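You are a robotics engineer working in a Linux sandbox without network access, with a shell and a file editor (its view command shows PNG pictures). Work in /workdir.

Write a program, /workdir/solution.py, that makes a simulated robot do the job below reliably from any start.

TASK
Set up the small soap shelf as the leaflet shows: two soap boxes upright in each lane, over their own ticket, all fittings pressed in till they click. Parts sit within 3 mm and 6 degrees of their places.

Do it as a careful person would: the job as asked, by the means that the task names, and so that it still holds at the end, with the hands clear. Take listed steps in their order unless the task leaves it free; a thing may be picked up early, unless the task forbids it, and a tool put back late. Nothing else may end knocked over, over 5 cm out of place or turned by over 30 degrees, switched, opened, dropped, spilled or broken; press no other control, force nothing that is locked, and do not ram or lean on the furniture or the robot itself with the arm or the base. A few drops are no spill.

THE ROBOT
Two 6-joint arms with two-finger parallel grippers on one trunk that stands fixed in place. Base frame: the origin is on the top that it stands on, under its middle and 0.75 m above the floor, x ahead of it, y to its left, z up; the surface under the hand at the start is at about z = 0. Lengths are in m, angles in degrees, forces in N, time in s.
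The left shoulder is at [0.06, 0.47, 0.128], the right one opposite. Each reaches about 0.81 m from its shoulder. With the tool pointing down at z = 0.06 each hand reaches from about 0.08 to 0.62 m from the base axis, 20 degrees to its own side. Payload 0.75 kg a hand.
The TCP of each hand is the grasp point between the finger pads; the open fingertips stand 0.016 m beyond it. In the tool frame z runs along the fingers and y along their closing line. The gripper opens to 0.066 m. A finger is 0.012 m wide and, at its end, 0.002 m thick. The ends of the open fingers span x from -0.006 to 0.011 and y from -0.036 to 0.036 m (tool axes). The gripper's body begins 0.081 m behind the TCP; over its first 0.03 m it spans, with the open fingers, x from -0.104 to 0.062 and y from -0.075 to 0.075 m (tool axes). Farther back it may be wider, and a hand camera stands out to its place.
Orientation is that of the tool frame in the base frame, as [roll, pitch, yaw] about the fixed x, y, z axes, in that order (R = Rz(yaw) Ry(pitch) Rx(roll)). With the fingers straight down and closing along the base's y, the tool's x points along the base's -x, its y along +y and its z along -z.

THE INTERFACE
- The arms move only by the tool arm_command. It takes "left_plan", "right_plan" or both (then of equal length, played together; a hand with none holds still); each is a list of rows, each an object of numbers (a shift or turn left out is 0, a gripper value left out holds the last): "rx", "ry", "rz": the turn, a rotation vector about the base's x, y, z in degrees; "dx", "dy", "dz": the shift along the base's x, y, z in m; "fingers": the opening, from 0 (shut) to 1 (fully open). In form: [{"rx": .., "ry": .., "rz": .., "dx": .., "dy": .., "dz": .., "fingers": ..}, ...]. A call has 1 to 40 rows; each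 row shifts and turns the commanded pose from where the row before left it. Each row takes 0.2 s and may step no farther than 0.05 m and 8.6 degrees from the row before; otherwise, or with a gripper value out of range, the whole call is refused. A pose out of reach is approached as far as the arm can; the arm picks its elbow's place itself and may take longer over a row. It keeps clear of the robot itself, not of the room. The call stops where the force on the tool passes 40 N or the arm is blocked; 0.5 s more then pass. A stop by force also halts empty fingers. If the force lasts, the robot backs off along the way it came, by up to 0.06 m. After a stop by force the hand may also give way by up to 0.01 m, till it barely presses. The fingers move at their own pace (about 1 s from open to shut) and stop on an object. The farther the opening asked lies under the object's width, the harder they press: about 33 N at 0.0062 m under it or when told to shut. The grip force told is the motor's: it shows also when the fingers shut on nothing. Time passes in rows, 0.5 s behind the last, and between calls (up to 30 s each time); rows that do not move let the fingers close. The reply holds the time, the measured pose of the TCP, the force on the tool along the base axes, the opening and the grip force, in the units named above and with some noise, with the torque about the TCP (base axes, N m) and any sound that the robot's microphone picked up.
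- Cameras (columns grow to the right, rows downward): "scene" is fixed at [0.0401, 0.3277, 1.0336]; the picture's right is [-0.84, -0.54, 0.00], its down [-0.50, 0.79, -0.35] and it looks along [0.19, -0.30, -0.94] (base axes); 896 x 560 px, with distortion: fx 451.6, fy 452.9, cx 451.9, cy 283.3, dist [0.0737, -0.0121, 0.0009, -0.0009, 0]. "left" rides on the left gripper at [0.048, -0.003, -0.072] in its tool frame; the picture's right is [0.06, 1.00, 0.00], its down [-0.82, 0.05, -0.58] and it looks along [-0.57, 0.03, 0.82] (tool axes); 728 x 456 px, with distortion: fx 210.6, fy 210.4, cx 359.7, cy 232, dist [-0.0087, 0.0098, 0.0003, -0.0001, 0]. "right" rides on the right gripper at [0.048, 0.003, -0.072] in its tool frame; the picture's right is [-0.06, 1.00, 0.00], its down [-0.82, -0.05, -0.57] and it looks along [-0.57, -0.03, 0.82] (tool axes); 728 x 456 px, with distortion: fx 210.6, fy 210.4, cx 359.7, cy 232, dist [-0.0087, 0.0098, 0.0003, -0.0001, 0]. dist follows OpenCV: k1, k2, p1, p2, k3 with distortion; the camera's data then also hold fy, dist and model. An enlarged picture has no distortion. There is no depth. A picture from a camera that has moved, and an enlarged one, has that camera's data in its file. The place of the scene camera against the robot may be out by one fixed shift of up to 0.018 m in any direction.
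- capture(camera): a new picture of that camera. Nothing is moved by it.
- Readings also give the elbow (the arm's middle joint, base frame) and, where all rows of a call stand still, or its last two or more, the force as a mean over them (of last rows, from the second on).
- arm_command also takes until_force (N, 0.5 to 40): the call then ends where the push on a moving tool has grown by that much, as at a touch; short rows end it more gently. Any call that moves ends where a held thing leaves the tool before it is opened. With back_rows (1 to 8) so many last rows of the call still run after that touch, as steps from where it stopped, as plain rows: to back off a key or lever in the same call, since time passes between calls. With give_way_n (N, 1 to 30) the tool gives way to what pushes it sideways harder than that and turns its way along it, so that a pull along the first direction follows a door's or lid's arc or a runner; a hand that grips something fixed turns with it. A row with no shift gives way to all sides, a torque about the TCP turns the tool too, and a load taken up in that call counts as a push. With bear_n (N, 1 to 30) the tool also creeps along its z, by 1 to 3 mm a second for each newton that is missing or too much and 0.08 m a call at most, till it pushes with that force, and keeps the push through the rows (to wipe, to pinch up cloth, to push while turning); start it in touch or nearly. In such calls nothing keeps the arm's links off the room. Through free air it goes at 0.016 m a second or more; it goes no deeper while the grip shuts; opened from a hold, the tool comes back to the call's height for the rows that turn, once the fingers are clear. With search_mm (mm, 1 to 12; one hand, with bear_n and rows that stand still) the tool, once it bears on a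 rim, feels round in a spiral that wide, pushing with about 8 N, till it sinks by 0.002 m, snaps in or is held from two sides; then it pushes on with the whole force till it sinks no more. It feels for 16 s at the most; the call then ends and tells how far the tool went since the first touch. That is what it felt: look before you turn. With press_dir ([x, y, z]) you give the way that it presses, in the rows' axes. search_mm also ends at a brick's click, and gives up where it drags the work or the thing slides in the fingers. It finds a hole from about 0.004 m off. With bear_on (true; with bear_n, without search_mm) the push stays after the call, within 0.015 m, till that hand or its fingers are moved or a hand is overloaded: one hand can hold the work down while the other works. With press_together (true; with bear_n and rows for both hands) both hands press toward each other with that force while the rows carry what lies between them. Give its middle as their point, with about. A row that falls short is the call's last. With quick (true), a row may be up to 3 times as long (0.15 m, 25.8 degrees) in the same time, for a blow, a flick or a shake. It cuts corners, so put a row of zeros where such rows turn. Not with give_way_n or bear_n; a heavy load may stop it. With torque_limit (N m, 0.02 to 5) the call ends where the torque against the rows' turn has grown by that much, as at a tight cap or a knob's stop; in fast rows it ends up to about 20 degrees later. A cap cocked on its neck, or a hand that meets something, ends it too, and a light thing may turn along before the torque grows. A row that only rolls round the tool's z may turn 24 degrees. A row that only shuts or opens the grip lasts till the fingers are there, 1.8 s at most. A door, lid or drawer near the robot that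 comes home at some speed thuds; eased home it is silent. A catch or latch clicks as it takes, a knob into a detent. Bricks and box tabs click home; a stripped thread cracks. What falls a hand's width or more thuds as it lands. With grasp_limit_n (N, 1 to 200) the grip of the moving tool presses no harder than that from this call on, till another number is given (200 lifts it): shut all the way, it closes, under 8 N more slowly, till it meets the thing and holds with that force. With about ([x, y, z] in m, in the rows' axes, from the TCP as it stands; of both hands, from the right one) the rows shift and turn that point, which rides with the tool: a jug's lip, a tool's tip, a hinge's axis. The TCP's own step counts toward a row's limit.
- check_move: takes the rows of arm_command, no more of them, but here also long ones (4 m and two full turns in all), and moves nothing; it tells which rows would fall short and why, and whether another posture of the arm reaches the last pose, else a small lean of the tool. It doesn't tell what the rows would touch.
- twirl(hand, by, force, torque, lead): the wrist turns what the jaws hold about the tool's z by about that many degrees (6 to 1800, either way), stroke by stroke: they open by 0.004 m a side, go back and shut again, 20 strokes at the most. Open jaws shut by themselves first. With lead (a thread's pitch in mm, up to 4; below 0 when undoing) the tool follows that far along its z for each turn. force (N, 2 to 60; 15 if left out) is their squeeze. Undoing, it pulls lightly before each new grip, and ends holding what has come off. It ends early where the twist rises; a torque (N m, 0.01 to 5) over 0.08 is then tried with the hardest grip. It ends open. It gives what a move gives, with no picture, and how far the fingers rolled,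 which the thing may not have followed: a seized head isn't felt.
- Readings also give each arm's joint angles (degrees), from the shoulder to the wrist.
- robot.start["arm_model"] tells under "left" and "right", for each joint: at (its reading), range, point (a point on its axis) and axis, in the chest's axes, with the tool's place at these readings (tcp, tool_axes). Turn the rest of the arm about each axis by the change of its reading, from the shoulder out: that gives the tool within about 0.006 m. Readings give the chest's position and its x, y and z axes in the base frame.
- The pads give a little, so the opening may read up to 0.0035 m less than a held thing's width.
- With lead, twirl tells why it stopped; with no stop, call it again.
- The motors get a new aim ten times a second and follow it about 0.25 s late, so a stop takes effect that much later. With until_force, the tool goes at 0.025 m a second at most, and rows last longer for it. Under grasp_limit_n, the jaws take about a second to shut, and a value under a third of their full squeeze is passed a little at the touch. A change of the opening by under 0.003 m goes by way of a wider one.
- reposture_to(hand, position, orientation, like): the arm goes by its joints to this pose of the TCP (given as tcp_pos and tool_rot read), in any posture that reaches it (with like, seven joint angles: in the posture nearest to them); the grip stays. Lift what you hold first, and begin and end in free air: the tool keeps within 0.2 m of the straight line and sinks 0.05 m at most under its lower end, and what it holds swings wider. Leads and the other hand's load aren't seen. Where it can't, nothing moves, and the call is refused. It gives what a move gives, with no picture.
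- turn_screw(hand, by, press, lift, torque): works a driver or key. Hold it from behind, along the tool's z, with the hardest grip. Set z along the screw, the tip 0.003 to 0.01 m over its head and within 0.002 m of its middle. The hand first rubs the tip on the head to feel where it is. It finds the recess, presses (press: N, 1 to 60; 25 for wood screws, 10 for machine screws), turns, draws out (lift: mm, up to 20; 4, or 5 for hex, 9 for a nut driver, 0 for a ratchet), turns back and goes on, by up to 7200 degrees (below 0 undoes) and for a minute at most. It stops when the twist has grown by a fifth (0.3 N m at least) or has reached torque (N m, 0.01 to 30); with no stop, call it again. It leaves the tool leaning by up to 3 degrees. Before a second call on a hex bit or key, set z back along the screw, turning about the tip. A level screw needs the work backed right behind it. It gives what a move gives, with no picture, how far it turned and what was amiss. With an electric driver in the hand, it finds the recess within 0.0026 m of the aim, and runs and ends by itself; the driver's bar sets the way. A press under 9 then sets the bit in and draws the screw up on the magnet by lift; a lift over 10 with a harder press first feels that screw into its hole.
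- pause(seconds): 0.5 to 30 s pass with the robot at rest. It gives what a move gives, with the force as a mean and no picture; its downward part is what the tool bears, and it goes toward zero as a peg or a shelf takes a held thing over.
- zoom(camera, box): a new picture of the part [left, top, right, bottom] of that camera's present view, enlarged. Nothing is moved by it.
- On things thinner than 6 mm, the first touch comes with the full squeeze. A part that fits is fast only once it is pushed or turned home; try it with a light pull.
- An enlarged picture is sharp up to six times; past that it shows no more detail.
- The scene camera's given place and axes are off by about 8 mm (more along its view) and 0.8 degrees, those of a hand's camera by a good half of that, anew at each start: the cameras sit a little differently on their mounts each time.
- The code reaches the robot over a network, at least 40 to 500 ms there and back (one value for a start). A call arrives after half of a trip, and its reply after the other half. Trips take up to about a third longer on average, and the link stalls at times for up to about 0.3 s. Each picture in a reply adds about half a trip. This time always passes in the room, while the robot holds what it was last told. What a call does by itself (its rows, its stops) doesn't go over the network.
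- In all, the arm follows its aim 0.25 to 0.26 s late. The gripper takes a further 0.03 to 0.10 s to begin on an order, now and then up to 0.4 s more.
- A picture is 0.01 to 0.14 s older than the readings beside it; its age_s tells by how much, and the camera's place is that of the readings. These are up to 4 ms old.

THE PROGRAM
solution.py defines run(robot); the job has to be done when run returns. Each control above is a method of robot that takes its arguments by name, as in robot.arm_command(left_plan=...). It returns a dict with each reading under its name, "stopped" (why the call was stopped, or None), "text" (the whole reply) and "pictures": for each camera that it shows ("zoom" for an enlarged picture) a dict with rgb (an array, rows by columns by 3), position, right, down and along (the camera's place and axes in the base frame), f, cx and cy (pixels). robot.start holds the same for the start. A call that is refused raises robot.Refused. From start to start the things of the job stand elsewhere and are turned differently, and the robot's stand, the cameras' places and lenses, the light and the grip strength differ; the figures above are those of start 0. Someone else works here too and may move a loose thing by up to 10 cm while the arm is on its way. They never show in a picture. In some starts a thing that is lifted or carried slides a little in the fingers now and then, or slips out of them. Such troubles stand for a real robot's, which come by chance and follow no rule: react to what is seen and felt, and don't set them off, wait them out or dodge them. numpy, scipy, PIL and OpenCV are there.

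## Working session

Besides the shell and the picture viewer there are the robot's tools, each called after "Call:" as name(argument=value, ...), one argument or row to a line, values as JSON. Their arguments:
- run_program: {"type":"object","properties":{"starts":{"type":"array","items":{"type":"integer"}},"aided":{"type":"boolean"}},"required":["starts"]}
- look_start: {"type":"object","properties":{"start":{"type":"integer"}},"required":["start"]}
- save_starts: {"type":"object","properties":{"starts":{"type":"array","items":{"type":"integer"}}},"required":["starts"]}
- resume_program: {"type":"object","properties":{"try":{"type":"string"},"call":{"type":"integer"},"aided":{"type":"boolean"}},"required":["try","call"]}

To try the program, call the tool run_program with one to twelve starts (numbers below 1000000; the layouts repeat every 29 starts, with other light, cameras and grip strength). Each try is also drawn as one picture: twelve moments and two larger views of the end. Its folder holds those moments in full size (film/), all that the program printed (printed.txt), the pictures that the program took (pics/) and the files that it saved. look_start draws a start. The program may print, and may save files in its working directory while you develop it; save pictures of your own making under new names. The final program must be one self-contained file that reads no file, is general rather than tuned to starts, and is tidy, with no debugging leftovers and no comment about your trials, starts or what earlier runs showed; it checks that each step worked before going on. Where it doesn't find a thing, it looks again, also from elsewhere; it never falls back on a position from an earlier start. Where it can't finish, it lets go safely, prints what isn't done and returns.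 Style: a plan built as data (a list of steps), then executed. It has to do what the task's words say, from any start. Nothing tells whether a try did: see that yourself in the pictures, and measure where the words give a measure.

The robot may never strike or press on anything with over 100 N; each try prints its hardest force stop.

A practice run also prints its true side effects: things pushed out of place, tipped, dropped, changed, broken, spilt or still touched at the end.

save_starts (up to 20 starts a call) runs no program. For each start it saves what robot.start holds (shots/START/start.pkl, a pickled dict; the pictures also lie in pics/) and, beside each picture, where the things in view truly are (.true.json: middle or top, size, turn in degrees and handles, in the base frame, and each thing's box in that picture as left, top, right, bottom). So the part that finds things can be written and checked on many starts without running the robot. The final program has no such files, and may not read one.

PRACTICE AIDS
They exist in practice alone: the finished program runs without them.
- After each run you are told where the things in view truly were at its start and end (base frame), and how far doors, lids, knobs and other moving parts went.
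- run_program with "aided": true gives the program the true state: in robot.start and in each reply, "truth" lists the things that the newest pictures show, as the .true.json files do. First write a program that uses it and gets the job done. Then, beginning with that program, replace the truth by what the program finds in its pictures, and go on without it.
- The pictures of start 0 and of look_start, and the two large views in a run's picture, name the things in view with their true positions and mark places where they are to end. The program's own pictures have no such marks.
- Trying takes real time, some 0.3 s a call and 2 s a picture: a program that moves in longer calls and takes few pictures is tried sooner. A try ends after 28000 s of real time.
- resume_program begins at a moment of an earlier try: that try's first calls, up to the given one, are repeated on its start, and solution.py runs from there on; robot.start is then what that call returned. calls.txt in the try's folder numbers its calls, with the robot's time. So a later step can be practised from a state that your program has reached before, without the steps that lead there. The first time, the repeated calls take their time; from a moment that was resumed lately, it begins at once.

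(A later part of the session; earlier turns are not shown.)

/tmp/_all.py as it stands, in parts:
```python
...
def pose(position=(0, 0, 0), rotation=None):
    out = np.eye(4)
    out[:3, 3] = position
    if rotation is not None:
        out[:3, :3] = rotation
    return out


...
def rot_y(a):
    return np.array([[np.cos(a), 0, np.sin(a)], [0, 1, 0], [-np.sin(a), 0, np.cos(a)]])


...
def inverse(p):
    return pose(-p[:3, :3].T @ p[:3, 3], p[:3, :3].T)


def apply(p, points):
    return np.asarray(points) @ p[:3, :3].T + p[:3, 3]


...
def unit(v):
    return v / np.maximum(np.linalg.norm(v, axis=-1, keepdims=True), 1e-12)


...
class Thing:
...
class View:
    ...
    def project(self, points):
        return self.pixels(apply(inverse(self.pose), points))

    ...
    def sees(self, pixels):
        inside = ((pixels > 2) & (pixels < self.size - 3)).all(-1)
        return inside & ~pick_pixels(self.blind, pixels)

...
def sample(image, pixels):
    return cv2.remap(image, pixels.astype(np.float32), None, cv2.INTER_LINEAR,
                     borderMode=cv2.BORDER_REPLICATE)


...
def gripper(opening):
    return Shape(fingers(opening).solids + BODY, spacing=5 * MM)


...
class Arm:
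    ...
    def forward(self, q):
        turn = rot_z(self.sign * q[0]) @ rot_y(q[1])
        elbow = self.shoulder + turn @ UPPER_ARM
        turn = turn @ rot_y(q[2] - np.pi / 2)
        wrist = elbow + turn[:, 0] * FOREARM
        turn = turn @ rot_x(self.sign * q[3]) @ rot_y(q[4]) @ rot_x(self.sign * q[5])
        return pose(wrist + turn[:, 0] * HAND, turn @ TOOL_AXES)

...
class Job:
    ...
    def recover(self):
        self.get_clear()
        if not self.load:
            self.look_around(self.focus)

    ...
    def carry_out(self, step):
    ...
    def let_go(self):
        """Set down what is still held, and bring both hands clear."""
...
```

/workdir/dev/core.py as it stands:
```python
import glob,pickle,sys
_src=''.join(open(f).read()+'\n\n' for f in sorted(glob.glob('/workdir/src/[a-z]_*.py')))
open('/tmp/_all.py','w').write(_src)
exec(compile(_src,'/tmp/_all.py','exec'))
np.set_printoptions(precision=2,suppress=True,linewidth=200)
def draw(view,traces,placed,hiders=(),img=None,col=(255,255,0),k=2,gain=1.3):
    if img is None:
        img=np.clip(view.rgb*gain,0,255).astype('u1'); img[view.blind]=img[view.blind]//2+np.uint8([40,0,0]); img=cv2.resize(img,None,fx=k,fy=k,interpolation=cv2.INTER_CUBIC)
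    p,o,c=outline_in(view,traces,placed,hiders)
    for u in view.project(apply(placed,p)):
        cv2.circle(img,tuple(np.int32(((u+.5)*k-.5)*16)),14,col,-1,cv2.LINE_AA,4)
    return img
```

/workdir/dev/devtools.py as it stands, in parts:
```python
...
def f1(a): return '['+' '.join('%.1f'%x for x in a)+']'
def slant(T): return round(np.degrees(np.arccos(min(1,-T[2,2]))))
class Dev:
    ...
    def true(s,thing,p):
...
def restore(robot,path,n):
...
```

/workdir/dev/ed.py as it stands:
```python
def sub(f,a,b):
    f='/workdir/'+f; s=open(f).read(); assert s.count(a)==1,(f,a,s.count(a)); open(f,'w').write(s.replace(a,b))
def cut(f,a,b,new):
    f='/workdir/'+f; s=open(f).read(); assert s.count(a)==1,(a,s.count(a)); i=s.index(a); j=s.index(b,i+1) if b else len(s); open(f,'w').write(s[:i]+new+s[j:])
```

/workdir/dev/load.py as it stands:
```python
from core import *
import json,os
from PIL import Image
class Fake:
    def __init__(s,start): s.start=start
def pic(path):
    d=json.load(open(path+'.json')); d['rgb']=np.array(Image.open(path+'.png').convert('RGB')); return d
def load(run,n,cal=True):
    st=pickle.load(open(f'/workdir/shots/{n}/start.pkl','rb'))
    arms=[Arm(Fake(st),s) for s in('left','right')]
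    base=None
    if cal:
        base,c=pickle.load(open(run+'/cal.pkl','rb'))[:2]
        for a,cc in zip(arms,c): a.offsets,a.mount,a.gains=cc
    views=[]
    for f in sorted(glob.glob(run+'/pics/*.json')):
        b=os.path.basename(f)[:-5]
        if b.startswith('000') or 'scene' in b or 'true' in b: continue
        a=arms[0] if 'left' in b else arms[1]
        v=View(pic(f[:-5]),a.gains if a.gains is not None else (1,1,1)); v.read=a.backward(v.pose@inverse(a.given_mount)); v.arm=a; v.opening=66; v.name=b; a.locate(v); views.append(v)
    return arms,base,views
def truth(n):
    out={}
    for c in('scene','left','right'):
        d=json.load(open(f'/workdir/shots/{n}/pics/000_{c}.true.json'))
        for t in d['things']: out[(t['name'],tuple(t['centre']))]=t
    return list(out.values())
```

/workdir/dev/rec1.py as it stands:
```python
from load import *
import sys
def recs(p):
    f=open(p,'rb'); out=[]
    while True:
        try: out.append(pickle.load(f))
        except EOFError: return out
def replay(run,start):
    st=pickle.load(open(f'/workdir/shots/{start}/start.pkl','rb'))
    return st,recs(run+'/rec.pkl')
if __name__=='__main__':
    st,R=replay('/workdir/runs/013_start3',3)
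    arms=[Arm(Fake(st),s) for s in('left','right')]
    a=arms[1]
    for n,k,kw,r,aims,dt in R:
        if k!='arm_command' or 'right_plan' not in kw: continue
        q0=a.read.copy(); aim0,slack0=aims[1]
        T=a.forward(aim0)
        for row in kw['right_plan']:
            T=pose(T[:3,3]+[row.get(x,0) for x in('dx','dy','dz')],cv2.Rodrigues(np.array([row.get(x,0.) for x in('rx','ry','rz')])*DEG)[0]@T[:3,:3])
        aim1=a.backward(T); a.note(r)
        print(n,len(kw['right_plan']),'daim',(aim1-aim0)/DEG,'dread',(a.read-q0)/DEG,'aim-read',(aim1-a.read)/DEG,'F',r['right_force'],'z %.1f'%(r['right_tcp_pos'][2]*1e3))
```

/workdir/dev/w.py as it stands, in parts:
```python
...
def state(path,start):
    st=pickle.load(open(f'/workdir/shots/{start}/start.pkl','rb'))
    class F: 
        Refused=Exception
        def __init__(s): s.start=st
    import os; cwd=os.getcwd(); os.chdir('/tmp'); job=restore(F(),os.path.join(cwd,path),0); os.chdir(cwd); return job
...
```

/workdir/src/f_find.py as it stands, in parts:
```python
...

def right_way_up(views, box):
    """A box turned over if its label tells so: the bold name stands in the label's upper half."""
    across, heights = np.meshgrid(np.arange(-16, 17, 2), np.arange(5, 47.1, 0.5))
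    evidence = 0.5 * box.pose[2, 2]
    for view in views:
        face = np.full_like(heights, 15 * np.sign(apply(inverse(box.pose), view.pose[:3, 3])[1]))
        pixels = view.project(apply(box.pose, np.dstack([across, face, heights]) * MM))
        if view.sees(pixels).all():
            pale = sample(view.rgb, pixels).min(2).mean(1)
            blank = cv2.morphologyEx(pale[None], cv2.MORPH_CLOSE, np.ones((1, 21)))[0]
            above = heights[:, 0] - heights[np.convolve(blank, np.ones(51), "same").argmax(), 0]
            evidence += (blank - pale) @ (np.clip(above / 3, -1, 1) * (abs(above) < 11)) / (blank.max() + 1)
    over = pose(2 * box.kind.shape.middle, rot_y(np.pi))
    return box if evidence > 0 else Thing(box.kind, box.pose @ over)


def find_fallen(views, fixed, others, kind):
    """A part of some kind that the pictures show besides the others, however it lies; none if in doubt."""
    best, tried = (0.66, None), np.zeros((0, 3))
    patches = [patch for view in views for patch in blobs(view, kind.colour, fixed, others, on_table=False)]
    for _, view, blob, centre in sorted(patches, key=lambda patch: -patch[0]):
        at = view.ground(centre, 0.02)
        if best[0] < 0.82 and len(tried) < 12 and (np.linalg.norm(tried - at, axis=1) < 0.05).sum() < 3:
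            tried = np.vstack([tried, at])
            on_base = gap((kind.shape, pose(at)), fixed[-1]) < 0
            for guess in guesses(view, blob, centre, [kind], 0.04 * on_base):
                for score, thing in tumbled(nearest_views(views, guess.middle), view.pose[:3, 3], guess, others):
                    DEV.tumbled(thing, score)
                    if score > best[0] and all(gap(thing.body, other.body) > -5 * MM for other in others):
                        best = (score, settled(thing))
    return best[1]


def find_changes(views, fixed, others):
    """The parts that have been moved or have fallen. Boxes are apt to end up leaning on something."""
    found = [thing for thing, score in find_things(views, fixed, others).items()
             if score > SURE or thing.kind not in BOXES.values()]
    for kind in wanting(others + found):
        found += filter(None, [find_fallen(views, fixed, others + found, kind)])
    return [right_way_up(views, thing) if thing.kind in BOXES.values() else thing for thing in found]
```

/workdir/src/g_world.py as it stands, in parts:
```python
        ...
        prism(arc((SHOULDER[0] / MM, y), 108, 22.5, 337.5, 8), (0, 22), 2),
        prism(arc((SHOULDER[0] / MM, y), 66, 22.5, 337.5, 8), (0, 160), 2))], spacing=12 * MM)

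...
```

```bash
cd /workdir; cat dev/t42.py dev/t39.py dev/t43.py; cat dev/ed.py; cd dev; python3 t49.py
```

```text
from t41 import *
rows=[]; L=[]
DEV.log=lambda *a:L.append(a)
for run,s,n,c,col in CASES:
    job=state(f'../runs/{run}/state{s}.pkl',9); V,T=dropviews(f'../runs/{run}/drop{n}.pkl',job); W=job.world; K=BOXES[col]; t0=time.process_time(); L.clear()
    t=find_again(V,W.fixed,W.things,K); print(len(L),[(f1(l[2]/MM),l[3]) for l in sorted(L,key=lambda l:-l[3])[:6]])
    if t: print(col,f1(t.middle/MM-np.array(c)/MM),'tilt %.0f'%np.degrees(np.arccos(min(1,t.pose[2,2]))),'%.1fs'%(time.process_time()-t0))
    rows.append(np.hstack([crop(v,c,[t] if t else [],half=55) for v in V]))
cv2.imwrite('m.png',np.vstack(rows)[:,:,::-1])
from w import *
def views_of(run,job,sel):
    out=[]
    for f in sorted(glob.glob(run+'/pics/*.json')):
        b=os.path.basename(f)
        if 'scene' in b or 'true' in b or not sel(int(b[:3])): continue
        a=job.arms['right' in b]; v=View(pic(f[:-5]),a.gains); v.read=a.backward(v.pose@inverse(a.given_mount)); v.arm=a; v.opening=66; v.name=b; a.locate(v); out.append(v)
    return out
def face(v,p,side):
    x,z=np.meshgrid(np.arange(-42,42,.5)*-side,np.arange(56,-4,-.5)); pts=np.stack([x,x*0+15*side,z],-1)*MM
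    return sample(v.rgb,v.project(apply(p,pts)))
if __name__=='__main__':
    run='/workdir/runs/019_start16'; job=state('../runs/019_start16/state81.pkl',16); V=views_of(run,job,lambda n:0<n<105); rows=[]
    print([v.name for v in V][-3:])
    for t in job.world.things:
        if 'box' in t.kind.name:
            c=[]
            for v in V:
                e=apply(inverse(t.pose),v.pose[:3,3])-(0,0,.026); d=np.linalg.norm(e)
                if v.sees(v.project(t.middle)): c.append((abs(e[1])/d**3,v,np.sign(e[1])))
            c.sort(key=lambda c:-c[0]); rows.append(np.hstack([face(v,t.pose,s) for _,v,s in c[:8]]))
    cv2.imwrite('m.png',np.clip(np.vstack(rows)*1.3,0,255).astype('u1')[:,:,::-1])
from t39 import *
def ev(view,placed):
    eye=apply(inverse(placed),view.pose[:3,3])-(0,0,.026); side=np.sign(eye[1]); d=np.linalg.norm(eye)
    x,z=np.meshgrid(np.arange(-16,17,2.),np.arange(5,47.1,.5)); px=view.project(apply(placed,np.stack([x,x*0+15*side,z],-1)*MM))
    sharp=np.linalg.norm(px[0,8]-px[-1,8])/42
    if not view.sees(px).all(): return None
    p=sample(view.rgb,px).min(2).mean(1); zz=z[:,0]
    closed=cv2.morphologyEx(p[None],cv2.MORPH_CLOSE,np.ones((1,21)))[0]
    mid=zz[np.convolve(closed,np.ones(51),'same').argmax()]
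    a=((closed-p)*np.clip((zz-mid)/3,-1,1)*(abs(zz-mid)<11)).sum()/closed.max()
    return sharp,abs(eye[1])/d,a,mid
import re
A=[];S=[]
for run in sorted(glob.glob('../runs/01[789]_*')):
    n=int(run.split('start')[1]); sts=sorted(int(re.findall(r'state(\d+)',f)[0]) for f in glob.glob(run+'/state*.pkl'))
    job=state(f'{run}/state{sts[0]}.pkl',n); V=views_of(run,job,lambda k:0<k<sts[0])
    for t in job.world.things:
        if 'box' in t.kind.name:
            E=np.array([e for v in V if (e:=ev(v,t.pose))]); A+=list(E)
            E=E[np.argsort(-E[:,0])][:6]; S.append(E[:,2].sum())
            if E[:,2].min()<-.15 or S[-1]<1: print(run[-10:],t.kind.name[:4],' '.join('%.2f:%+.2f/%.0f'%(e[0],e[2],e[3]) for e in E))
A=np.array(A); print(np.sort(S))
for lo,hi in((0,.2),(.2,.3),(.3,.4),(.4,.5),(.5,.6),(.6,.8),(.8,3)):
    s=A[(A[:,0]>=lo)&(A[:,0]<hi)]; print(lo,hi,len(s),np.percentile(s[:,2],[0,2,10,50,90]))
def sub(f,a,b):
    f='/workdir/'+f; s=open(f).read(); assert s.count(a)==1,(f,a,s.count(a)); open(f,'w').write(s.replace(a,b))
def cut(f,a,b,new):
    f='/workdir/'+f; s=open(f).read(); assert s.count(a)==1,(a,s.count(a)); i=s.index(a); j=s.index(b,i+1) if b else len(s); open(f,'w').write(s[:i]+new+s[j:])
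262 [-8.9, -20.9, 0.0, 151.4, 34.5, 74.2, 50.1] None ['stopped', 't', 'chest position', 'chest axes', 'truth', 'text'] self [('fingers', 'lavender box', 5)]
263 [-8.9, -20.8, 0.0, 151.5, 34.5, 74.2, 50.1] None ['stopped', 't', 'chest position', 'chest axes', 'truth', 'text'] self [('fingers', 'lavender box', 5)]
265 [-9.0, -20.8, 0.0, 151.5, 34.5, 74.2, 50.1] None ['stopped', 't', 'chest position', 'chest axes', 'truth', 'text'] self [('fingers', 'lavender box', 4)]
280 [-16.6, -18.0, 0.0, 153.5, 40.6, 78.2, -140.8] None ['stopped', 't', 'chest position', 'chest axes', 'truth', 'text'] self []
283 [-16.6, -17.9, 0.0, 153.6, 40.6, 78.2, -140.9] None ['stopped', 't', 'chest position', 'chest axes', 'truth', 'text'] self []
298 [-10.0, -24.7, 0.0, 152.8, 34.9, 73.4, 49.4] None ['stopped', 't', 'chest position', 'chest axes', 'truth', 'text'] self [('fingers', 'lavender box', 5)]
301 [-10.0, -24.6, 0.0, 152.9, 35.0, 73.3, 49.4] None ['stopped', 't', 'chest position', 'chest axes', 'truth', 'text'] self [('fingers', 'lavender box', 4)]
319 [-16.4, -18.2, 0.0, 153.6, 40.5, 78.0, -140.4] None ['stopped', 't', 'chest position', 'chest axes', 'truth', 'text'] self []
334 [39.7, -26.9, 0.0, 145.9, -3.7, 61.6, 28.3] None ['stopped', 't', 'chest position', 'chest axes', 'truth', 'text'] self [('fingers', 'lavender box', -5)]
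335 [39.7, -25.3, 0.0, 148.3, -3.8, 57.5, 28.1] None ['stopped', 't', 'chest position', 'chest axes', 'truth', 'text'] self [('fingers', 'lavender box', -4)]
336 [39.6, -24.0, 0.0, 149.3, -3.8, 54.8, 28.0] None ['stopped', 't', 'chest position', 'chest axes', 'truth', 'text'] self [('fingers', 'lavender box', -4)]
{243: 287, 245: 289, 247: 291, 249: 293, 252: 297, 254: 299, 256: 301, 258: 303, 260: 305, 270: 316, 272: 318, 274: 320, 276: 322, 278: 325, 288: 335, 290: 337, 292: 339, 294: 341, 296: 344, 306: 354, 308: 356, 310: 358, 312: 360, 314: 363, 324: 373, 326: 375, 328: 377, 330: 379, 332: 382, 340: 390, 349: 399, 357: 408, 367: 418, 375: 427, 385: 437, 388: 440, 396: 448, 406: 459, 414: 467, 425: 478, 428: 482, 436: 490, 446: 500, 454: 509, 465: 520, 468: 523, 476: 531, 486: 542, 494: 550, 504: 560}
[  nan   nan   nan   nan -1.75 -1.32 -1.39  0.97  0.14 -1.41 -0.39  0.01 -0.35   nan -0.51 -0.02  0.04 -1.61  0.07 -1.86 -1.38 -1.46 -1.23  0.01 -1.66 -0.88 -1.29]
```

```bash
cd /workdir/dev; cat > t50.py <<'E'
from w import *
job=state('../runs/025_start9/state258.pkl',9); W=job.world; a=job.arms[1]
for nm,q in (('ok',[-8.9,-20.8,150,34.5,74.2,50]),('stall',[-8.9,-20.8,151.5,34.5,74.2,50]),('stall',[-16.6,-18,153.5,40.6,78.2,-141]),('stall',[-10,-24.7,152.8,34.9,73.4,49]),('short22',[-8.9,-20.8,158,34.5,50,50]),('short30',[-8.9,-20.8,150,0,60,50]),('short61',[-8.9,-20.8,150,0,70,50]),('ok',[39.6,-24,149.3,-3.8,54.8,28])):
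    q=np.array(q)*DEG; T=a.forward(q); s=a.shoulder
    pts=[T[:3,3]-T[:3,2]*d for d in (-0.016,0,0.05,0.1,0.15,0.2)]
    print(nm,' '.join('(%.0f,%.0f)'%(np.linalg.norm((p-s)[:2])/MM,p[2]/MM) for p in pts),'gap %.0f'%(gap((gripper(46),T),(STAND,np.eye(4)),.1)/MM),'slant',slant(T), f1(T[:3,3]/MM))
E
python3 t50.py; cat ../runs/026_start9/printed.txt | head -60; cat ../solution.py
```

```text
ok (167,70) (165,83) (160,122) (162,162) (169,201) (182,240) gap 19 slant 38 [199.0 -381.6 82.9]
stall (161,66) (158,78) (154,117) (155,156) (163,195) (177,234) gap 12 slant 39 [190.0 -380.2 78.4]
stall (165,74) (160,85) (150,118) (150,151) (158,185) (174,218) gap 8 slant 48 [189.3 -375.8 84.6]
stall (161,69) (157,82) (150,121) (149,161) (154,201) (165,241) gap 7 slant 37 [190.2 -381.8 81.6]
short22 (174,15) (171,30) (163,75) (156,120) (153,165) (153,210) gap 15 slant 26 [219.3 -407.2 29.6]
short30 (147,27) (150,43) (158,92) (166,142) (174,191) (182,240) gap 17 slant 9 [207.9 -493.2 42.9]
short61 (111,36) (116,51) (132,99) (149,146) (165,193) (182,240) gap 13 slant 19 [174.5 -487.9 51.4]
ok (177,38) (177,54) (177,103) (177,153) (177,203) (177,253) gap 42 slant 3 [203.3 -365.5 53.5]
{'at': [55.47, 36.96, 0.0, 37.31, 0.01, 106.63, 55.37], 'range': [[-175.0, 175.0], [-104.0, 70.0], [0.0, 0.0], [2.0, 178.0], [-175.0, 175.0], [-105.0, 126.0], [-175.0, 175.0]], 'point': [[0.06, -0.47, -0.048], [0.06, -0.47, 0.0], [0.06, -0.47, 0.0], [0.1892, -0.2822, 0.204], [0.2983, -0.1236, 0.2582], [0.3529, -0.0443, 0.2853], [0.3519, -0.0457, 0.1806]], 'axis': [[0.0, 0.0, 1.0], [-0.8238, 0.5668, 0.0], [0.0, 0.0, 0.0], [-0.8238, 0.5668, 0.0], [0.5456, 0.793, 0.2711], [-0.8239, 0.5668, 0.0002], [-0.0091, -0.0129, -0.9999]], 'slides': [False, False, False, False, False, False, False], 'tcp': [0.3512, -0.0469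, 0.0856], 'tool_axes': [[-1.0, -0.001, 0.0083], [-0.0011, 0.9999, -0.0129], [-0.0083, -0.0129, -0.9999]]}
[-8.9, -20.8, 150, 34.5, 74.2, 50] [199.0 -381.6 82.9] every row is in reach
[-8.9, -20.8, 153, 34.5, 74.2, 50] [180.9 -378.8 74.2] right hand would fall short: row 1 (row 1: the arm would meet the robot's body; short by 0.014 m and 3.0 degrees; no clear posture reaches the last pose from here)
[-8.9, -17, 155, 34.5, 72, 50] [170.4 -378.4 58.8] right hand would fall short: row 1 (row 1: the arm would meet the robot's body; short by 0.034 m and 8.0 degrees; no clear posture reaches the last pose from here)
[-8.9, -20.8, 158, 34.5, 74.2, 50] [149.7 -373.9 62.0] right hand would fall short: row 1 (row 1: the arm would meet the robot's body; short by 0.044 m and 9.0 degrees; no clear posture reaches the last pose from here)
[-8.9, -20.8, 158, 34.5, 50, 50] [219.3 -407.2 29.6] right hand would fall short: row 1 (row 1: the arm would meet the robot's body; short by 0.022 m and 3.0 degrees; no clear posture reaches the last pose from here; it does with the tool turned by [-2.0, 13.0, 6.0] degrees about the base axes)
[-8.9, -20.8, 164, 0, 30, 50] [210.7 -493.6 -8.9] right hand would fall short: row 1 (row 1: the arm would meet the robot's body; short by 0.076 m and 14.0 degrees; no clear posture reaches the last pose from here)
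[-8.9, -20.8, 158, 0, 50, 50] [186.4 -489.8 11.4] right hand would fall short: row 1 (row 1: the arm would meet the robot's body; short by 0.074 m and 14.0 degrees; no clear posture reaches the last pose from here)
[-8.9, -20.8, 150, 0, 60, 50] [207.9 -493.2 42.9] right hand would fall short: row 1 (row 1: the arm would meet the robot's body; short by 0.03 m and 7.0 degrees; no clear posture reaches the last pose from here; it does with the tool turned by [-15.0, 26.0, 3.0] degrees about the base axes)
[-8.9, -20.8, 150, 0, 70, 50] [174.5 -487.9 51.4] right hand would fall short: row 1 (row 1: the arm would meet the robot's body; short by 0.061 m and 15.0 degrees; no clear posture reaches the last pose from here)
[-8.9, -20.8, 150, 0, 80, 50] [143.2 -483.0 65.7] right hand would fall short: row 1 (row 1: the arm would meet the robot's body; short by 0.069 m and 18.0 degrees; no clear posture reaches the last pose from here)
[-8.9, -20.8, 150, 0, 90, 50] [114.7 -478.6 85.2] right hand would fall short: row 1 (row 1: the arm would meet the robot's body; short by 0.062 m and 17.0 degrees; no clear posture reaches the last pose from here)
import sys; sys.path.insert(0,'/workdir/dev')
from devtools import *
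def run(robot):
    a=Arm(robot,'right'); print([j['range'] for j in robot.start['arm_model']['right']['joints']] if 'joints' in robot.start['arm_model']['right'] else robot.start['arm_model']['right'])
    a.go([PARKED]); q0=np.array([-8.9,-30,140,34.5,74.2,50.1])*DEG; a.go([q0])
    def ask(q):
        T0,T=a.forward(a.aim),a.forward(np.array(q)*DEG); d=np.r_[T[:3,3]-T0[:3,3],turn_between(T0,T)/DEG]
        r=robot.check_move(right_plan=[dict(zip(("dx","dy","dz","rx","ry","rz"),map(float,d)))]); print(q,f1(T[:3,3]/MM),r['text'][:400].replace('\n',' '))
    for q in([-8.9,-20.8,150,34.5,74.2,50],[-8.9,-20.8,153,34.5,74.2,50],[-8.9,-17,155,34.5,72,50],[-8.9,-20.8,158,34.5,74.2,50],[-8.9,-20.8,158,34.5,50,50],[-8.9,-20.8,164,0,30,50],[-8.9,-20.8,158,0,50,50],[-8.9,-20.8,150,0,60,50],[-8.9,-20.8,150,0,70,50],[-8.9,-20.8,150,0,80,50],[-8.9,-20.8,150,0,90,50]): ask(q)
```

```bash
cd /workdir/dev; python3 - <<'E'
from ed import *
sub('src/g_world.py',"y), 66, 22.5, 337.5, 8), (0, 160), 2))]","y), 96, 22.5, 337.5, 8), (0, 160), 2))]")
cut('src/f_find.py','def right_way_up(views, box):','def find_fallen(','''def right_way_up(views, box):
    """A box turned as its label tells, whose upper half bears the bold name; none if in doubt."""
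    across, heights = np.meshgrid(np.arange(-16, 17, 2), np.arange(5, 47.1, 0.5))
    evidence = 1.6 * box.pose[2, 2]
    for view in views:
        facing = unit(apply(inverse(box.pose), view.pose[:3, 3]) - box.kind.shape.middle)[1]
        pixels = view.project(apply(box.pose, np.dstack([across, 0 * across + 15 * np.sign(facing), heights]) * MM))
        if abs(facing) > 0.25 and view.sees(pixels).all():
            pale = sample(view.rgb, pixels).min(2).mean(1)
            blank = cv2.morphologyEx(pale[None], cv2.MORPH_CLOSE, np.ones((1, 21)))[0]
            above = heights[:, 0] - heights[np.convolve(blank, np.ones(51), "same").argmax(), 0]
            evidence += (blank - pale) @ (np.clip(above / 3, -1, 1) * (abs(above) < 11)) / (blank.max() + 1)
    if abs(evidence) > 1.4:
        return box if evidence > 0 else Thing(box.kind, box.pose @ pose(2 * box.kind.shape.middle, rot_y(np.pi)))


''')
sub('src/f_find.py',"    return [right_way_up(views, thing) if thing.kind in BOXES.values() else thing for thing in found]",
"    return list(filter(None, (right_way_up(views, thing) if thing.kind in BOXES.values() else thing\n                              for thing in found)))")
E
cat > t51.py <<'E'
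import glob,json,numpy as np
for s in range(29):
    fs=glob.glob(f'/workdir/shots/{s}/pics/*scene*.true.json')
    if not fs: continue
    d=json.load(open(fs[0])); T=d['things'] if isinstance(d,dict) else d
    r=sorted((round(1000*np.hypot(t['centre'][0]-.06,abs(t['centre'][1])-.47)),t['name']) for t in T if 'centre' in t)
    print(s,r[:2])
E
python3 t51.py; python3 t50.py; ls ../runs/01[789]*/state*.pkl | python3 -c "
import sys,re,collections
d=collections.defaultdict(list)
for l in sys.stdin: l=l.strip(); d[l.rsplit('/',1)[0]].append((int(re.findall(r'state(\d+)',l)[0]),l))
print(' '.join(min(v)[1] for v in d.values()))" > /tmp/firsts; cat /tmp/firsts
```

```text
0 [(161, 'back stop'), (179, 'back stop')]
1 [(173, 'back stop'), (226, 'olive soap box')]
2 [(207, 'lane divider'), (217, 'lane divider')]
3 [(190, 'lane divider'), (233, 'lane divider')]
4 [(234, 'lane divider'), (243, 'lavender soap box')]
5 [(173, 'lane divider'), (255, 'lavender soap box')]
6 [(184, 'front fence'), (185, 'lavender soap box')]
7 [(187, 'lavender soap box'), (240, 'lavender soap box')]
8 [(178, 'lane divider'), (221, 'lane divider')]
9 [(197, 'lane divider'), (228, 'lavender soap box')]
10 [(163, 'lane divider'), (218, 'olive soap box')]
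11 [(160, 'back stop'), (224, 'lane divider')]
12 [(196, 'lane divider'), (253, 'lane divider')]
13 [(228, 'lane divider'), (303, 'lane divider')]
14 [(159, 'olive soap box'), (190, 'lane divider')]
15 [(158, 'front fence'), (199, 'lane divider')]
16 [(194, 'back stop'), (233, 'lane divider')]
17 [(244, 'lane divider'), (247, 'orange soap box')]
18 [(208, 'olive soap box'), (219, 'lavender soap box')]
19 [(180, 'back stop'), (286, 'orange soap box')]
ok (167,70) (165,83) (160,122) (162,162) (169,201) (182,240) gap -7 slant 38 [199.0 -381.6 82.9]
stall (161,66) (158,78) (154,117) (155,156) (163,195) (177,234) gap -13 slant 39 [190.0 -380.2 78.4]
stall (165,74) (160,85) (150,118) (150,151) (158,185) (174,218) gap -18 slant 48 [189.3 -375.8 84.6]
stall (161,69) (157,82) (150,121) (149,161) (154,201) (165,241) gap -18 slant 37 [190.2 -381.8 81.6]
short22 (174,15) (171,30) (163,75) (156,120) (153,165) (153,210) gap -13 slant 26 [219.3 -407.2 29.6]
short30 (147,27) (150,43) (158,92) (166,142) (174,191) (182,240) gap 0 slant 9 [207.9 -493.2 42.9]
short61 (111,36) (116,51) (132,99) (149,146) (165,193) (182,240) gap -11 slant 19 [174.5 -487.9 51.4]
ok (177,38) (177,54) (177,103) (177,153) (177,203) (177,253) gap 20 slant 3 [203.3 -365.5 53.5]
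../runs/017_start0/state81.pkl ../runs/017_start1/state81.pkl ../runs/017_start2/state81.pkl ../runs/017_start4/state81.pkl ../runs/018_start3/state81.pkl ../runs/018_start5/state81.pkl ../runs/018_start6/state81.pkl ../runs/018_start7/state81.pkl ../runs/019_start16/state81.pkl ../runs/019_start17/state81.pkl ../runs/019_start8/state81.pkl ../runs/019_start9/state81.pkl
```

```bash
cd /workdir/dev; F=($(cat /tmp/firsts)); (timeout 570 python3 t14.py ${F[@]:0:6} > /tmp/a.txt 2>&1 &) ; timeout 570 python3 t14.py ${F[@]:6:6} 15 > /tmp/b.txt 2>&1; sleep 5; cat /tmp/a.txt /tmp/b.txt
```

```text
../runs/017_start0/state81.pkl 34s ['divider:l0/0 RELAY[301.9 220.0][180.0 60.0] 1s', 'front fence:l0/0 RELAY[587.1 308.2][180.0 60.0] 2s', 'back stop:l40/50 RELAY[163.1 340.8][500.0 340.0] 2s', 'back stop:l30/30 RELAY[112.4 295.9][140.0 -60.0] 3s']
../runs/017_start1/state81.pkl 42s ['divider:l20/20 RELAY[268.1 541.4][180.0 -60.0] 4s', 'lavender box:r0/0 RELAY[133.0 -177.1][180.0 -20.0] 4s', 'back stop:l15/15 RELAY[641.8 422.3][140.0 -60.0] 2s']
../runs/017_start2/state81.pkl 29s ['back stop:l5/5 RELAY[550.3 319.1][180.0 300.0] 3s']
../runs/017_start4/state81.pkl 49s ['EARLY orange ticket:r30/30 RELAY[526.4 -47.8][140.0 -300.0]', 'divider:l5/5 RELAY[406.0 323.6][140.0 100.0] 2s', 'front fence:l31/30 RELAY[610.8 303.0][300.0 -140.0] 4s', 'lavender box:r10/10 RELAY[397.4 -332.9][140.0 100.0] 4s', 'lavender box:r0/0 RELAY[267.5 -354.5][140.0 -60.0] 2s', 'olive box:r0/0 RELAY[195.5 -188.8][140.0 -60.0] 4s', 'back stop:l5/5 RELAY[495.0 297.6][140.0 -60.0] 3s', 'olive ticket:r5/5 RELAY[500.6 -217.3][140.0 60.0] 3s']
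../runs/018_start3/state81.pkl 54s ['EARLY olive ticket:r30/30 RELAY[505.0 -2.5][140.0 140.0]', 'divider:l10/10 RELAY[405.6 545.3][180.0 -100.0] 2s', 'lavender box:r0/0 RELAY[405.3 -162.6][140.0 60.0] 4s', 'lavender box:r20/20 RELAY[593.5 -252.5][180.0 -20.0] 5s', 'olive box:r0/0 RELAY[103.2 -173.3][180.0 -20.0] 3s', 'back stop:l17/15 RELAY[590.2 313.7][180.0 20.0] 9s']
../runs/018_start5/state81.pkl 71s ['divider:l15/15 RELAY[231.5 480.3][180.0 20.0] 2s', 'lavender box:r0/0 RELAY[295.8 -380.7][180.0 20.0] 4s', 'lavender box:r5/5 RELAY[352.4 -292.5][180.0 -20.0] 3s', 'back stop:l5/5 RELAY[410.0 481.5][140.0 60.0] 3s', 'lavender ticket:l20/20 RELAY[505.6 22.1][140.0 -60.0] 8s', 'olive ticket:r0/0 RELAY[478.2 -185.7][140.0 -60.0] 23s']
../runs/018_start6/state81.pkl 48s ['EARLY olive ticket:r30/30 RELAY[517.6 -38.0][140.0 60.0]', 'divider:l0/0 RELAY[220.5 233.0][140.0 -60.0] 2s', 'lavender box:r0/0 RELAY[452.3 -195.5][140.0 -60.0] 4s', 'lavender box:r5/5 RELAY[186.1 -335.7][140.0 -60.0] 2s', 'olive box:r5/5 RELAY[186.0 -175.6][140.0 -60.0] 4s', 'back stop:l30/30 RELAY[617.0 313.6][140.0 -60.0] 3s']
../runs/018_start7/state81.pkl 42s ['divider:l0/0 RELAY[235.1 196.8][300.0 20.0] 2s', 'back stop:l5/5 RELAY[346.5 190.2][340.0 -20.0] 3s', 'olive ticket:l0/0 RELAY[414.4 85.4][180.0 300.0] 5s']
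../runs/019_start16/state81.pkl 60s ['divider:l15/15 RELAY[292.8 503.4][140.0 -20.0] 3s', 'lavender box:r0/0 RELAY[507.6 -286.0][180.0 -20.0] 3s', 'back stop:l5/5 RELAY[423.8 448.1][140.0 -60.0] 3s', 'lavender ticket:l15/15 RELAY[497.8 22.3][180.0 300.0] 24s']
../runs/019_start17/state81.pkl 72s ['divider:l0/0 RELAY[246.5 225.4][140.0 60.0] 2s', 'lavender box:r5/5 RELAY[114.3 -223.8][140.0 60.0] 4s', 'lavender box:r0/0 RELAY[322.5 -159.6][180.0 -20.0] 2s', 'olive box:r0/0 RELAY[483.7 -164.4][180.0 20.0] 2s', 'back stop:l10/10 RELAY[571.8 308.0][260.0 300.0] 29s', 'back stop:l15/15 RELAY[662.5 381.0][220.0 60.0] 4s']
../runs/019_start8/state81.pkl 32s ['divider:l5/5 RELAY[461.2 349.2][140.0 -20.0] 2s', 'divider:l5/5 RELAY[232.9 424.5][140.0 -20.0] 2s', 'front fence:l30/30 RELAY[384.7 547.5][220.0 -20.0] 1s', 'back stop:l5/5 RELAY[541.0 318.4][140.0 60.0] 3s', 'back stop:l30/30 RELAY[644.0 391.3][140.0 -180.0] 1s']
../runs/019_start9/state81.pkl 52s ['lavender box:r5/5 RELAY[123.2 -250.0][260.0 -20.0] 3s', 'olive box:r10/10 RELAY[271.6 -250.6][140.0 100.0] 4s', 'lavender box:r0/0 RELAY[346.8 -146.9][140.0 -60.0] 3s', 'olive box:r20/20 RELAY[497.5 -59.2][140.0 140.0] 2s', 'back stop:l19/10 RELAY[699.2 456.1][180.0 260.0] 5s']
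Traceback (most recent call last):
  File "/workdir/dev/t14.py", line 31, in <module>
    run=f'/workdir/runs/010_start{x}'; arms,base,views=load(run,int(x)); sim(world_of(run,base),arms,x)
                                                       ~~~~^^^^^^^^^^^^
  File "/workdir/dev/load.py", line 13, in load
    base,c=pickle.load(open(run+'/cal.pkl','rb'))[:2]
                       ~~~~^^^^^^^^^^^^^^^^^^^^^
FileNotFoundError: [Errno 2] No such file or directory: '/workdir/runs/010_start15/cal.pkl'
```

```bash
cd /workdir; tail -40 runs/019_start16/log.txt | cut -c1-220 | head -5; grep -n "TROUBLE\|^#" runs/019_start16/log.txt | cut -c1-200 | sed -n 12,24p; sed -n 355,366p runs/019_start16/calls.txt | cut -c1-200
cat > solution.py <<'E'
import sys; sys.path.insert(0,'/workdir/dev')
from devtools import *
def run(robot):
    job=restore(robot,'/workdir/runs/019_start16/state353.pkl',362)
    W=job.world
    print([(t.kind.name,f1(t.middle/MM)) for t in W.loose if 'box' in t.kind.name])
E
```

```text
  gripped 29.3 of 30 F 32.6
  held 0.98 166 [0.1 -0.1 -0.8 -0.1 -0.3 -0.4] open 29.3 | true-mine [-1.7 -1.2 0.4] yaw 0.7 tilt 1 vs 0.6
    at [-0.4 -0.3 1.5] [0.0 0.2 -0.0] F [-1.6 0.2 1.3] 
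    at [-0.6 -0.5 1.7] [0.0 0.3 -0.1] F [-1.5 0.7 6.7] 
    at [-1.0 -0.4 9.6] [0.1 0.5 0.0] F [1.4 -1.6 20.7] 
159:#11 call 275 t=533 the olive box at 0, -18.6 mm on the base right final from [127.2 -121.4 25.9] tips (0, 0, 38) slant 15/15
179:#12 call 299 t=571 the orange box at 84, -18.6 mm on the base right final from [228.2 -116.0 25.9] tips (0, 0, 38) slant 0/0
199:#13 call 323 t=603 the lavender box at -84, 13.5 mm on the base right RELAY to [180.0 -20.0 0.0] from [507.6 -286.0 25.9] tips (0, 0, 38) slant 0/0
212:  TROUBLE at call 339: the lavender box does not come down as it should; open 29.3 tips [179.7 -17.7 47.0]
214:  TROUBLE at call 343: the lavender box has slid in the fingers; open 29.3 tips [183.0 -179.4 84.4]
222:#14 call 353 t=676 the lavender box at -84, 13.5 mm on the base right RELAY to [180.0 20.0 0.0] from [180.0 -180.0 25.9] tips (0, 0, 38) slant 0/0
229:  TROUBLE at call 362: stopped in row 11 (right hand): the held thing left the tool; open 0.0 tips [187.8 -10.5 157.9]
231:  TROUBLE at call 372: no lavender box can be brought to its place; open 66.0 tips [170.7 10.3 152.9]
233:  TROUBLE at call 382: no lavender box can be brought to its place; open 66.0 tips [170.2 11.9 152.6]
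235:  TROUBLE at call 392: no lavender box can be brought to its place; open 66.0 tips [170.6 13.1 153.0]
237:  TROUBLE at call 402: no lavender box can be brought to its place; open 66.0 tips [171.4 9.9 152.3]
239:  TROUBLE at call 412: no lavender box can be brought to its place; open 66.0 tips [170.5 11.0 153.6]
241:  TROUBLE at call 422: no lavender box can be brought to its place; open 66.0 tips [167.0 13.5 151.2]
355 682.1 s capture
356 683.2 s arm_command
357 684.4 s arm_command
358 685.7 s arm_command
359 686.8 s arm_command
360 688.0 s arm_command
361 690.2 s arm_command
362 693.2 s arm_command
363 694.3 s arm_command
364 695.9 s arm_command
365 700.9 s arm_command
366 701.0 s capture
```

```bash
cd /workdir; cat > solution.py <<'E'
import sys; sys.path.insert(0,'/workdir/dev')
from devtools import *
def run(robot):
    job=restore(robot,'/workdir/runs/019_start16/state353.pkl',362)
    W=job.world; job.busy=job.arms[1]
    W.things.remove(min(W.loose,key=lambda t:np.linalg.norm(t.middle-(.18,-.18,.026))))
    job.focus=apply(job.busy.tool,TIPS); job.recover()
    for step in PLAN[:13]:
        if step not in job.done: job.carry_out(step)
    job.let_go()
E
```

```text
(no output)
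```

Call:
resume_program(
  try="019_start16",
  call=362,
  aided=true,
)

```text
start 16: the program ran to its end; ended at 993 s after 150 calls; force stops 0; side effects: none; picture: runs/027_start16/film.png
truly, at the start (base frame, m): slotted shelf base middle [0.368, 0.023, 0.011], turned -88.0 degrees; lavender soap box middle [0.51, -0.284, 0.026], turned 54.0 degrees; lavender soap box middle [0.21, 0.033, 0.026], turned -57.0 degrees; olive soap box middle [0.125, -0.123, 0.026], turned -41.0 degrees; olive soap box middle [0.242, -0.318, 0.026], turned 100.0 degrees; orange soap box middle [0.227, -0.117, 0.026], turned 50.0 degrees; orange soap box middle [0.411, -0.381, 0.026], turned 114.0 degrees; lane divider middle [0.17, 0.162, 0.023], turned -127.0 degrees; lane divider middle [0.436, 0.292, 0.023], turned 85.0 degrees; lane divider middle [0.291, 0.503, 0.023], turned -38.0 degrees; lane divider middle [0.518, 0.535, 0.023], turned -102.0 degrees; front fence middle [0.338, 0.381, 0.014], turned -115.0 degrees; back stop middle [0.226, 0.369, 0.028], turned -155.0 degrees; lavender price ticket middle [0.499, 0.023, 0.016], turned 112.0 degrees; front fence middle [0.565, 0.316, 0.014], turned 128.0 degrees; back stop middle [0.505, 0.178, 0.028], turned -70.0 degrees
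truly, at the end (base frame, m): slotted shelf base middle [0.368, 0.023, 0.011], turned -89.0 degrees; lavender soap box middle [0.385, 0.11, 0.047], turned -88.0 degrees; lavender soap box middle [0.347, 0.106, 0.047], turned -88.0 degrees; olive soap box middle [0.349, 0.024, 0.047], turned -88.0 degrees; olive soap box middle [0.382, 0.025, 0.047], turned -89.0 degrees; orange soap box middle [0.353, -0.06, 0.047], turned 91.0 degrees; orange soap box middle [0.383, -0.06, 0.047], turned -89.0 degrees; lane divider middle [0.384, -0.018, 0.037], turned 92.0 degrees; lane divider middle [0.379, 0.15, 0.037], turned 91.0 degrees; lane divider middle [0.386, -0.102, 0.037], turned 92.0 degrees; lane divider middle [0.381, 0.066, 0.037], turned -89.0 degrees; front fence middle [0.332, 0.022, 0.028], turned 91.0 degrees; back stop middle [0.226, 0.369, 0.028], turned -155.0 degrees; lavender price ticket middle [0.499, 0.023, 0.016], turned 112.0 degrees; front fence middle [0.335, -0.062, 0.028], turned 91.0 degrees; back stop middle [0.505, 0.178, 0.028], turned -70.0 degrees
aim differs right [ -7.42 -28.83  52.64   0.27 -25.39  16.66]
At the lavender box at -84, 13.5 mm on the base: stopped in row 10 (left hand): the held thing left the tool.
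At the lavender box at -84, 13.5 mm on the base: stopped in row 8 (left hand): the held thing left the tool.
At the lavender box at -84, 13.5 mm on the base: the lavender box does not come down as it should.
At the lavender box at -84, 13.5 mm on the base: the lavender box has slid in the fingers.
```

```bash
cd /workdir; cut -c1-230 runs/027_start16/log.txt | grep -v "^    at" | head -90
```

```text
    tumbled lavender box [230.3 -144.1 15.1] [0.0 1.0 0.0] 0.89
    tumbled lavender box [230.3 -144.1 15.1] [-0.0 1.0 0.0] 0.89
    tumbled lavender box [230.3 -144.1 15.1] [0.0 1.0 0.0] 0.89
    tumbled lavender box [230.3 -144.1 15.1] [0.0 1.0 0.0] 0.89
    tumbled lavender box [233.4 -144.8 9.6] [0.0 0.8 -0.5] 0.76
    tumbled lavender box [230.3 -144.1 15.1] [-0.0 1.0 -0.0] 0.89
    tumbled lavender box [230.3 -144.1 15.1] [0.0 1.0 -0.0] 0.89
    tumbled lavender box [230.3 -144.1 15.1] [-0.0 1.0 -0.0] 0.89
    tumbled lavender box [230.3 -144.1 15.1] [-0.0 1.0 -0.0] 0.89
    tumbled lavender box [233.4 -144.8 9.6] [-0.0 0.8 0.5] 0.76
    tumbled lavender box [229.8 -144.2 15.9] [-0.0 0.5 0.8] 0.75
    tumbled lavender box [229.8 -144.2 15.9] [-0.0 0.5 0.8] 0.75
    tumbled lavender box [229.8 -144.2 15.9] [-0.0 0.5 0.8] 0.75
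    tumbled lavender box [229.8 -144.3 15.9] [-0.0 0.5 0.8] 0.75
  world: wanting [] [('lavender ticket', '[497.8 22.3 15.5]', 'up'), ('olive ticket', '[471.2 -185.6 15.5]', 'up'), ('olive box', '[242.1 -318.6 25.9]', 'up'), ('orange box', '[409.0 -382.3 25.9]', 'up'), ('orange ticket', '[603.0
#1 call 372 t=693 the lavender box at -84, 13.5 mm on the base left RELAY to [117.6 273.2 37.8] from [230.3 -144.1 14.8] tips (0, 0, 26) slant 40/50
  seen 0.95 199 [-0.2 -0.7 0.6 0.0 -0.1 -0.8] | true-mine [-0.0 1.0 2.1] yaw 1.1 tilt 90 vs 90.0
  gripped 51.2 of 52 F 32.9
    >> call 382 arm_command stopped in row 10 (left hand): the held thing left the tool; the commanded pose is now the 
  TROUBLE at call 382: stopped in row 10 (left hand): the held thing left the tool; open 0.0 tips [217.9 -26.7 109.3]
    tumbled lavender box [231.7 -136.7 14.7] [0.0 1.0 0.0] 0.88
    tumbled lavender box [231.7 -136.6 14.7] [0.0 1.0 0.0] 0.87
    tumbled lavender box [231.7 -136.7 14.7] [0.0 1.0 0.0] 0.87
    tumbled lavender box [231.7 -136.7 14.7] [0.0 1.0 0.0] 0.88
    tumbled lavender box [231.7 -136.6 14.7] [0.0 1.0 0.0] 0.87
  world: wanting [] [('lavender box', '[231.7 -136.7 14.8]', 'LYING')]
#2 call 392 t=767 the lavender box at -84, 13.5 mm on the base left RELAY to [117.6 273.2 37.8] from [231.7 -136.7 14.8] tips (0, 0, 26) slant 40/50
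  seen 0.96 162 [-0.3 -0.4 -0.3 -0.1 0.5 -0.6] | true-mine [-0.0 0.6 2.4] yaw 1.1 tilt 90 vs 89.9
  gripped 51.2 of 52 F 32.9
  held 0.99 156 [0.5 -0.5 -0.1 0.2 -0.0 0.3] open 51.2 | true-mine [-0.7 2.6 -1.2] yaw -45.9 tilt 90 vs 90.0
#3 call 410 t=812 the lavender box at -84, 13.5 mm on the base left RELAY to [580.0 380.0 0.0] from [140.1 260.2 37.8] tips (0, 0, 30) slant 50/40
  seen 0.96 194 [0.2 -0.5 -0.5 0.2 -0.2 0.3] | true-mine [0.1 2.4 -0.8] yaw -63.7 tilt 90 vs 90.2
  gripped 29.3 of 30 F 33.0
    >> call 419 arm_command stopped in row 8 (left hand): the held thing left the tool; the commanded pose is now the  
  TROUBLE at call 419: stopped in row 8 (left hand): the held thing left the tool; open 0.0 tips [230.2 259.6 124.6]
  world: wanting [] [('lavender box', '[126.9 290.6 25.9]', 'up')]
#4 call 429 t=855 the lavender box at -84, 13.5 mm on the base left final from [126.9 290.6 25.9] tips (0, 0, 38) slant 0/12
  seen 0.90 188 [-1.1 -0.5 -0.2 -0.1 0.5 -0.6] | true-mine [0.7 2.2 0.3] yaw 0.8 tilt 0 vs 0.5
  gripped 29.3 of 30 F 32.9
  held 0.93 109 [1.5 0.0 0.3 -0.2 -0.7 -0.2] open 29.3 | true-mine [-0.1 0.6 0.9] yaw 0.3 tilt 12 vs 12.0
  base 0.89 445 [-0.0 -0.6 -0.2 -0.1 -0.1 -0.1]
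  TROUBLE at call 446: the lavender box does not come down as it should; open 29.3 tips [387.8 105.4 66.8]
  held 0.94 112 [0.0 -0.3 -6.3 -0.5 -0.0 0.5] open 29.3 | true-mine [-0.4 -1.0 1.3] yaw 0.4 tilt 12 vs 12.6
  TROUBLE at call 450: the lavender box has slid in the fingers; open 29.3 tips [401.3 109.4 122.1]
  held 0.95 113 [0.1 0.1 0.3 0.1 0.1 -0.0] open 29.3 | true-mine [-0.5 -0.4 0.8] yaw 0.1 tilt 11 vs 11.5
  base 0.87 250 [-0.0 0.1 -0.5 0.0 0.0 -0.0]
  check 0.83 | true-mine [-2.7 5.0 0.0] yaw 1.0 tilt 0 vs 0.0
#5 call 464 t=726 the olive box at 0, 13.5 mm on the base right final from [242.1 -318.6 25.9] tips (0, 0, 38) slant 20/23
  seen 0.81 113 [0.7 1.5 -0.0 0.0 -0.0 1.0] | true-mine [-0.8 -3.8 0.1] yaw 0.8 tilt 0 vs 0.0
  gripped 29.3 of 30 F 33.2
  held 0.86 73 [-0.1 0.1 -0.1 0.2 0.4 0.1] open 29.3 | true-mine [-0.0 0.4 0.7] yaw 0.7 tilt 10 vs 10.1
  base 0.80 324 [0.0 -0.3 -0.6 0.0 0.0 -0.0]
  check 0.72 | true-mine [-1.8 0.5 0.0] yaw 0.0 tilt 0 vs 0.0
#6 call 488 t=952 the orange box at 84, 13.5 mm on the base right final from [409.0 -382.3 25.9] tips (0, 0, 38) slant 10/16
  seen 1.00 210 [0.3 0.2 -0.2 -0.1 -0.1 0.0] | true-mine [-0.5 -5.2 0.2] yaw 0.7 tilt 0 vs 0.2
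  gripped 29.3 of 30 F 33.0
  held 0.95 111 [0.3 0.2 -0.2 0.1 -0.2 -0.0] open 29.3 | true-mine [-0.9 1.4 1.2] yaw 0.8 tilt 12 vs 12.0
  base 0.92 437 [-0.1 0.0 -0.5 0.1 0.1 0.0]
  check 0.80 | true-mine [-0.8 0.0 0.0] yaw 0.0 tilt 0 vs 0.0
```

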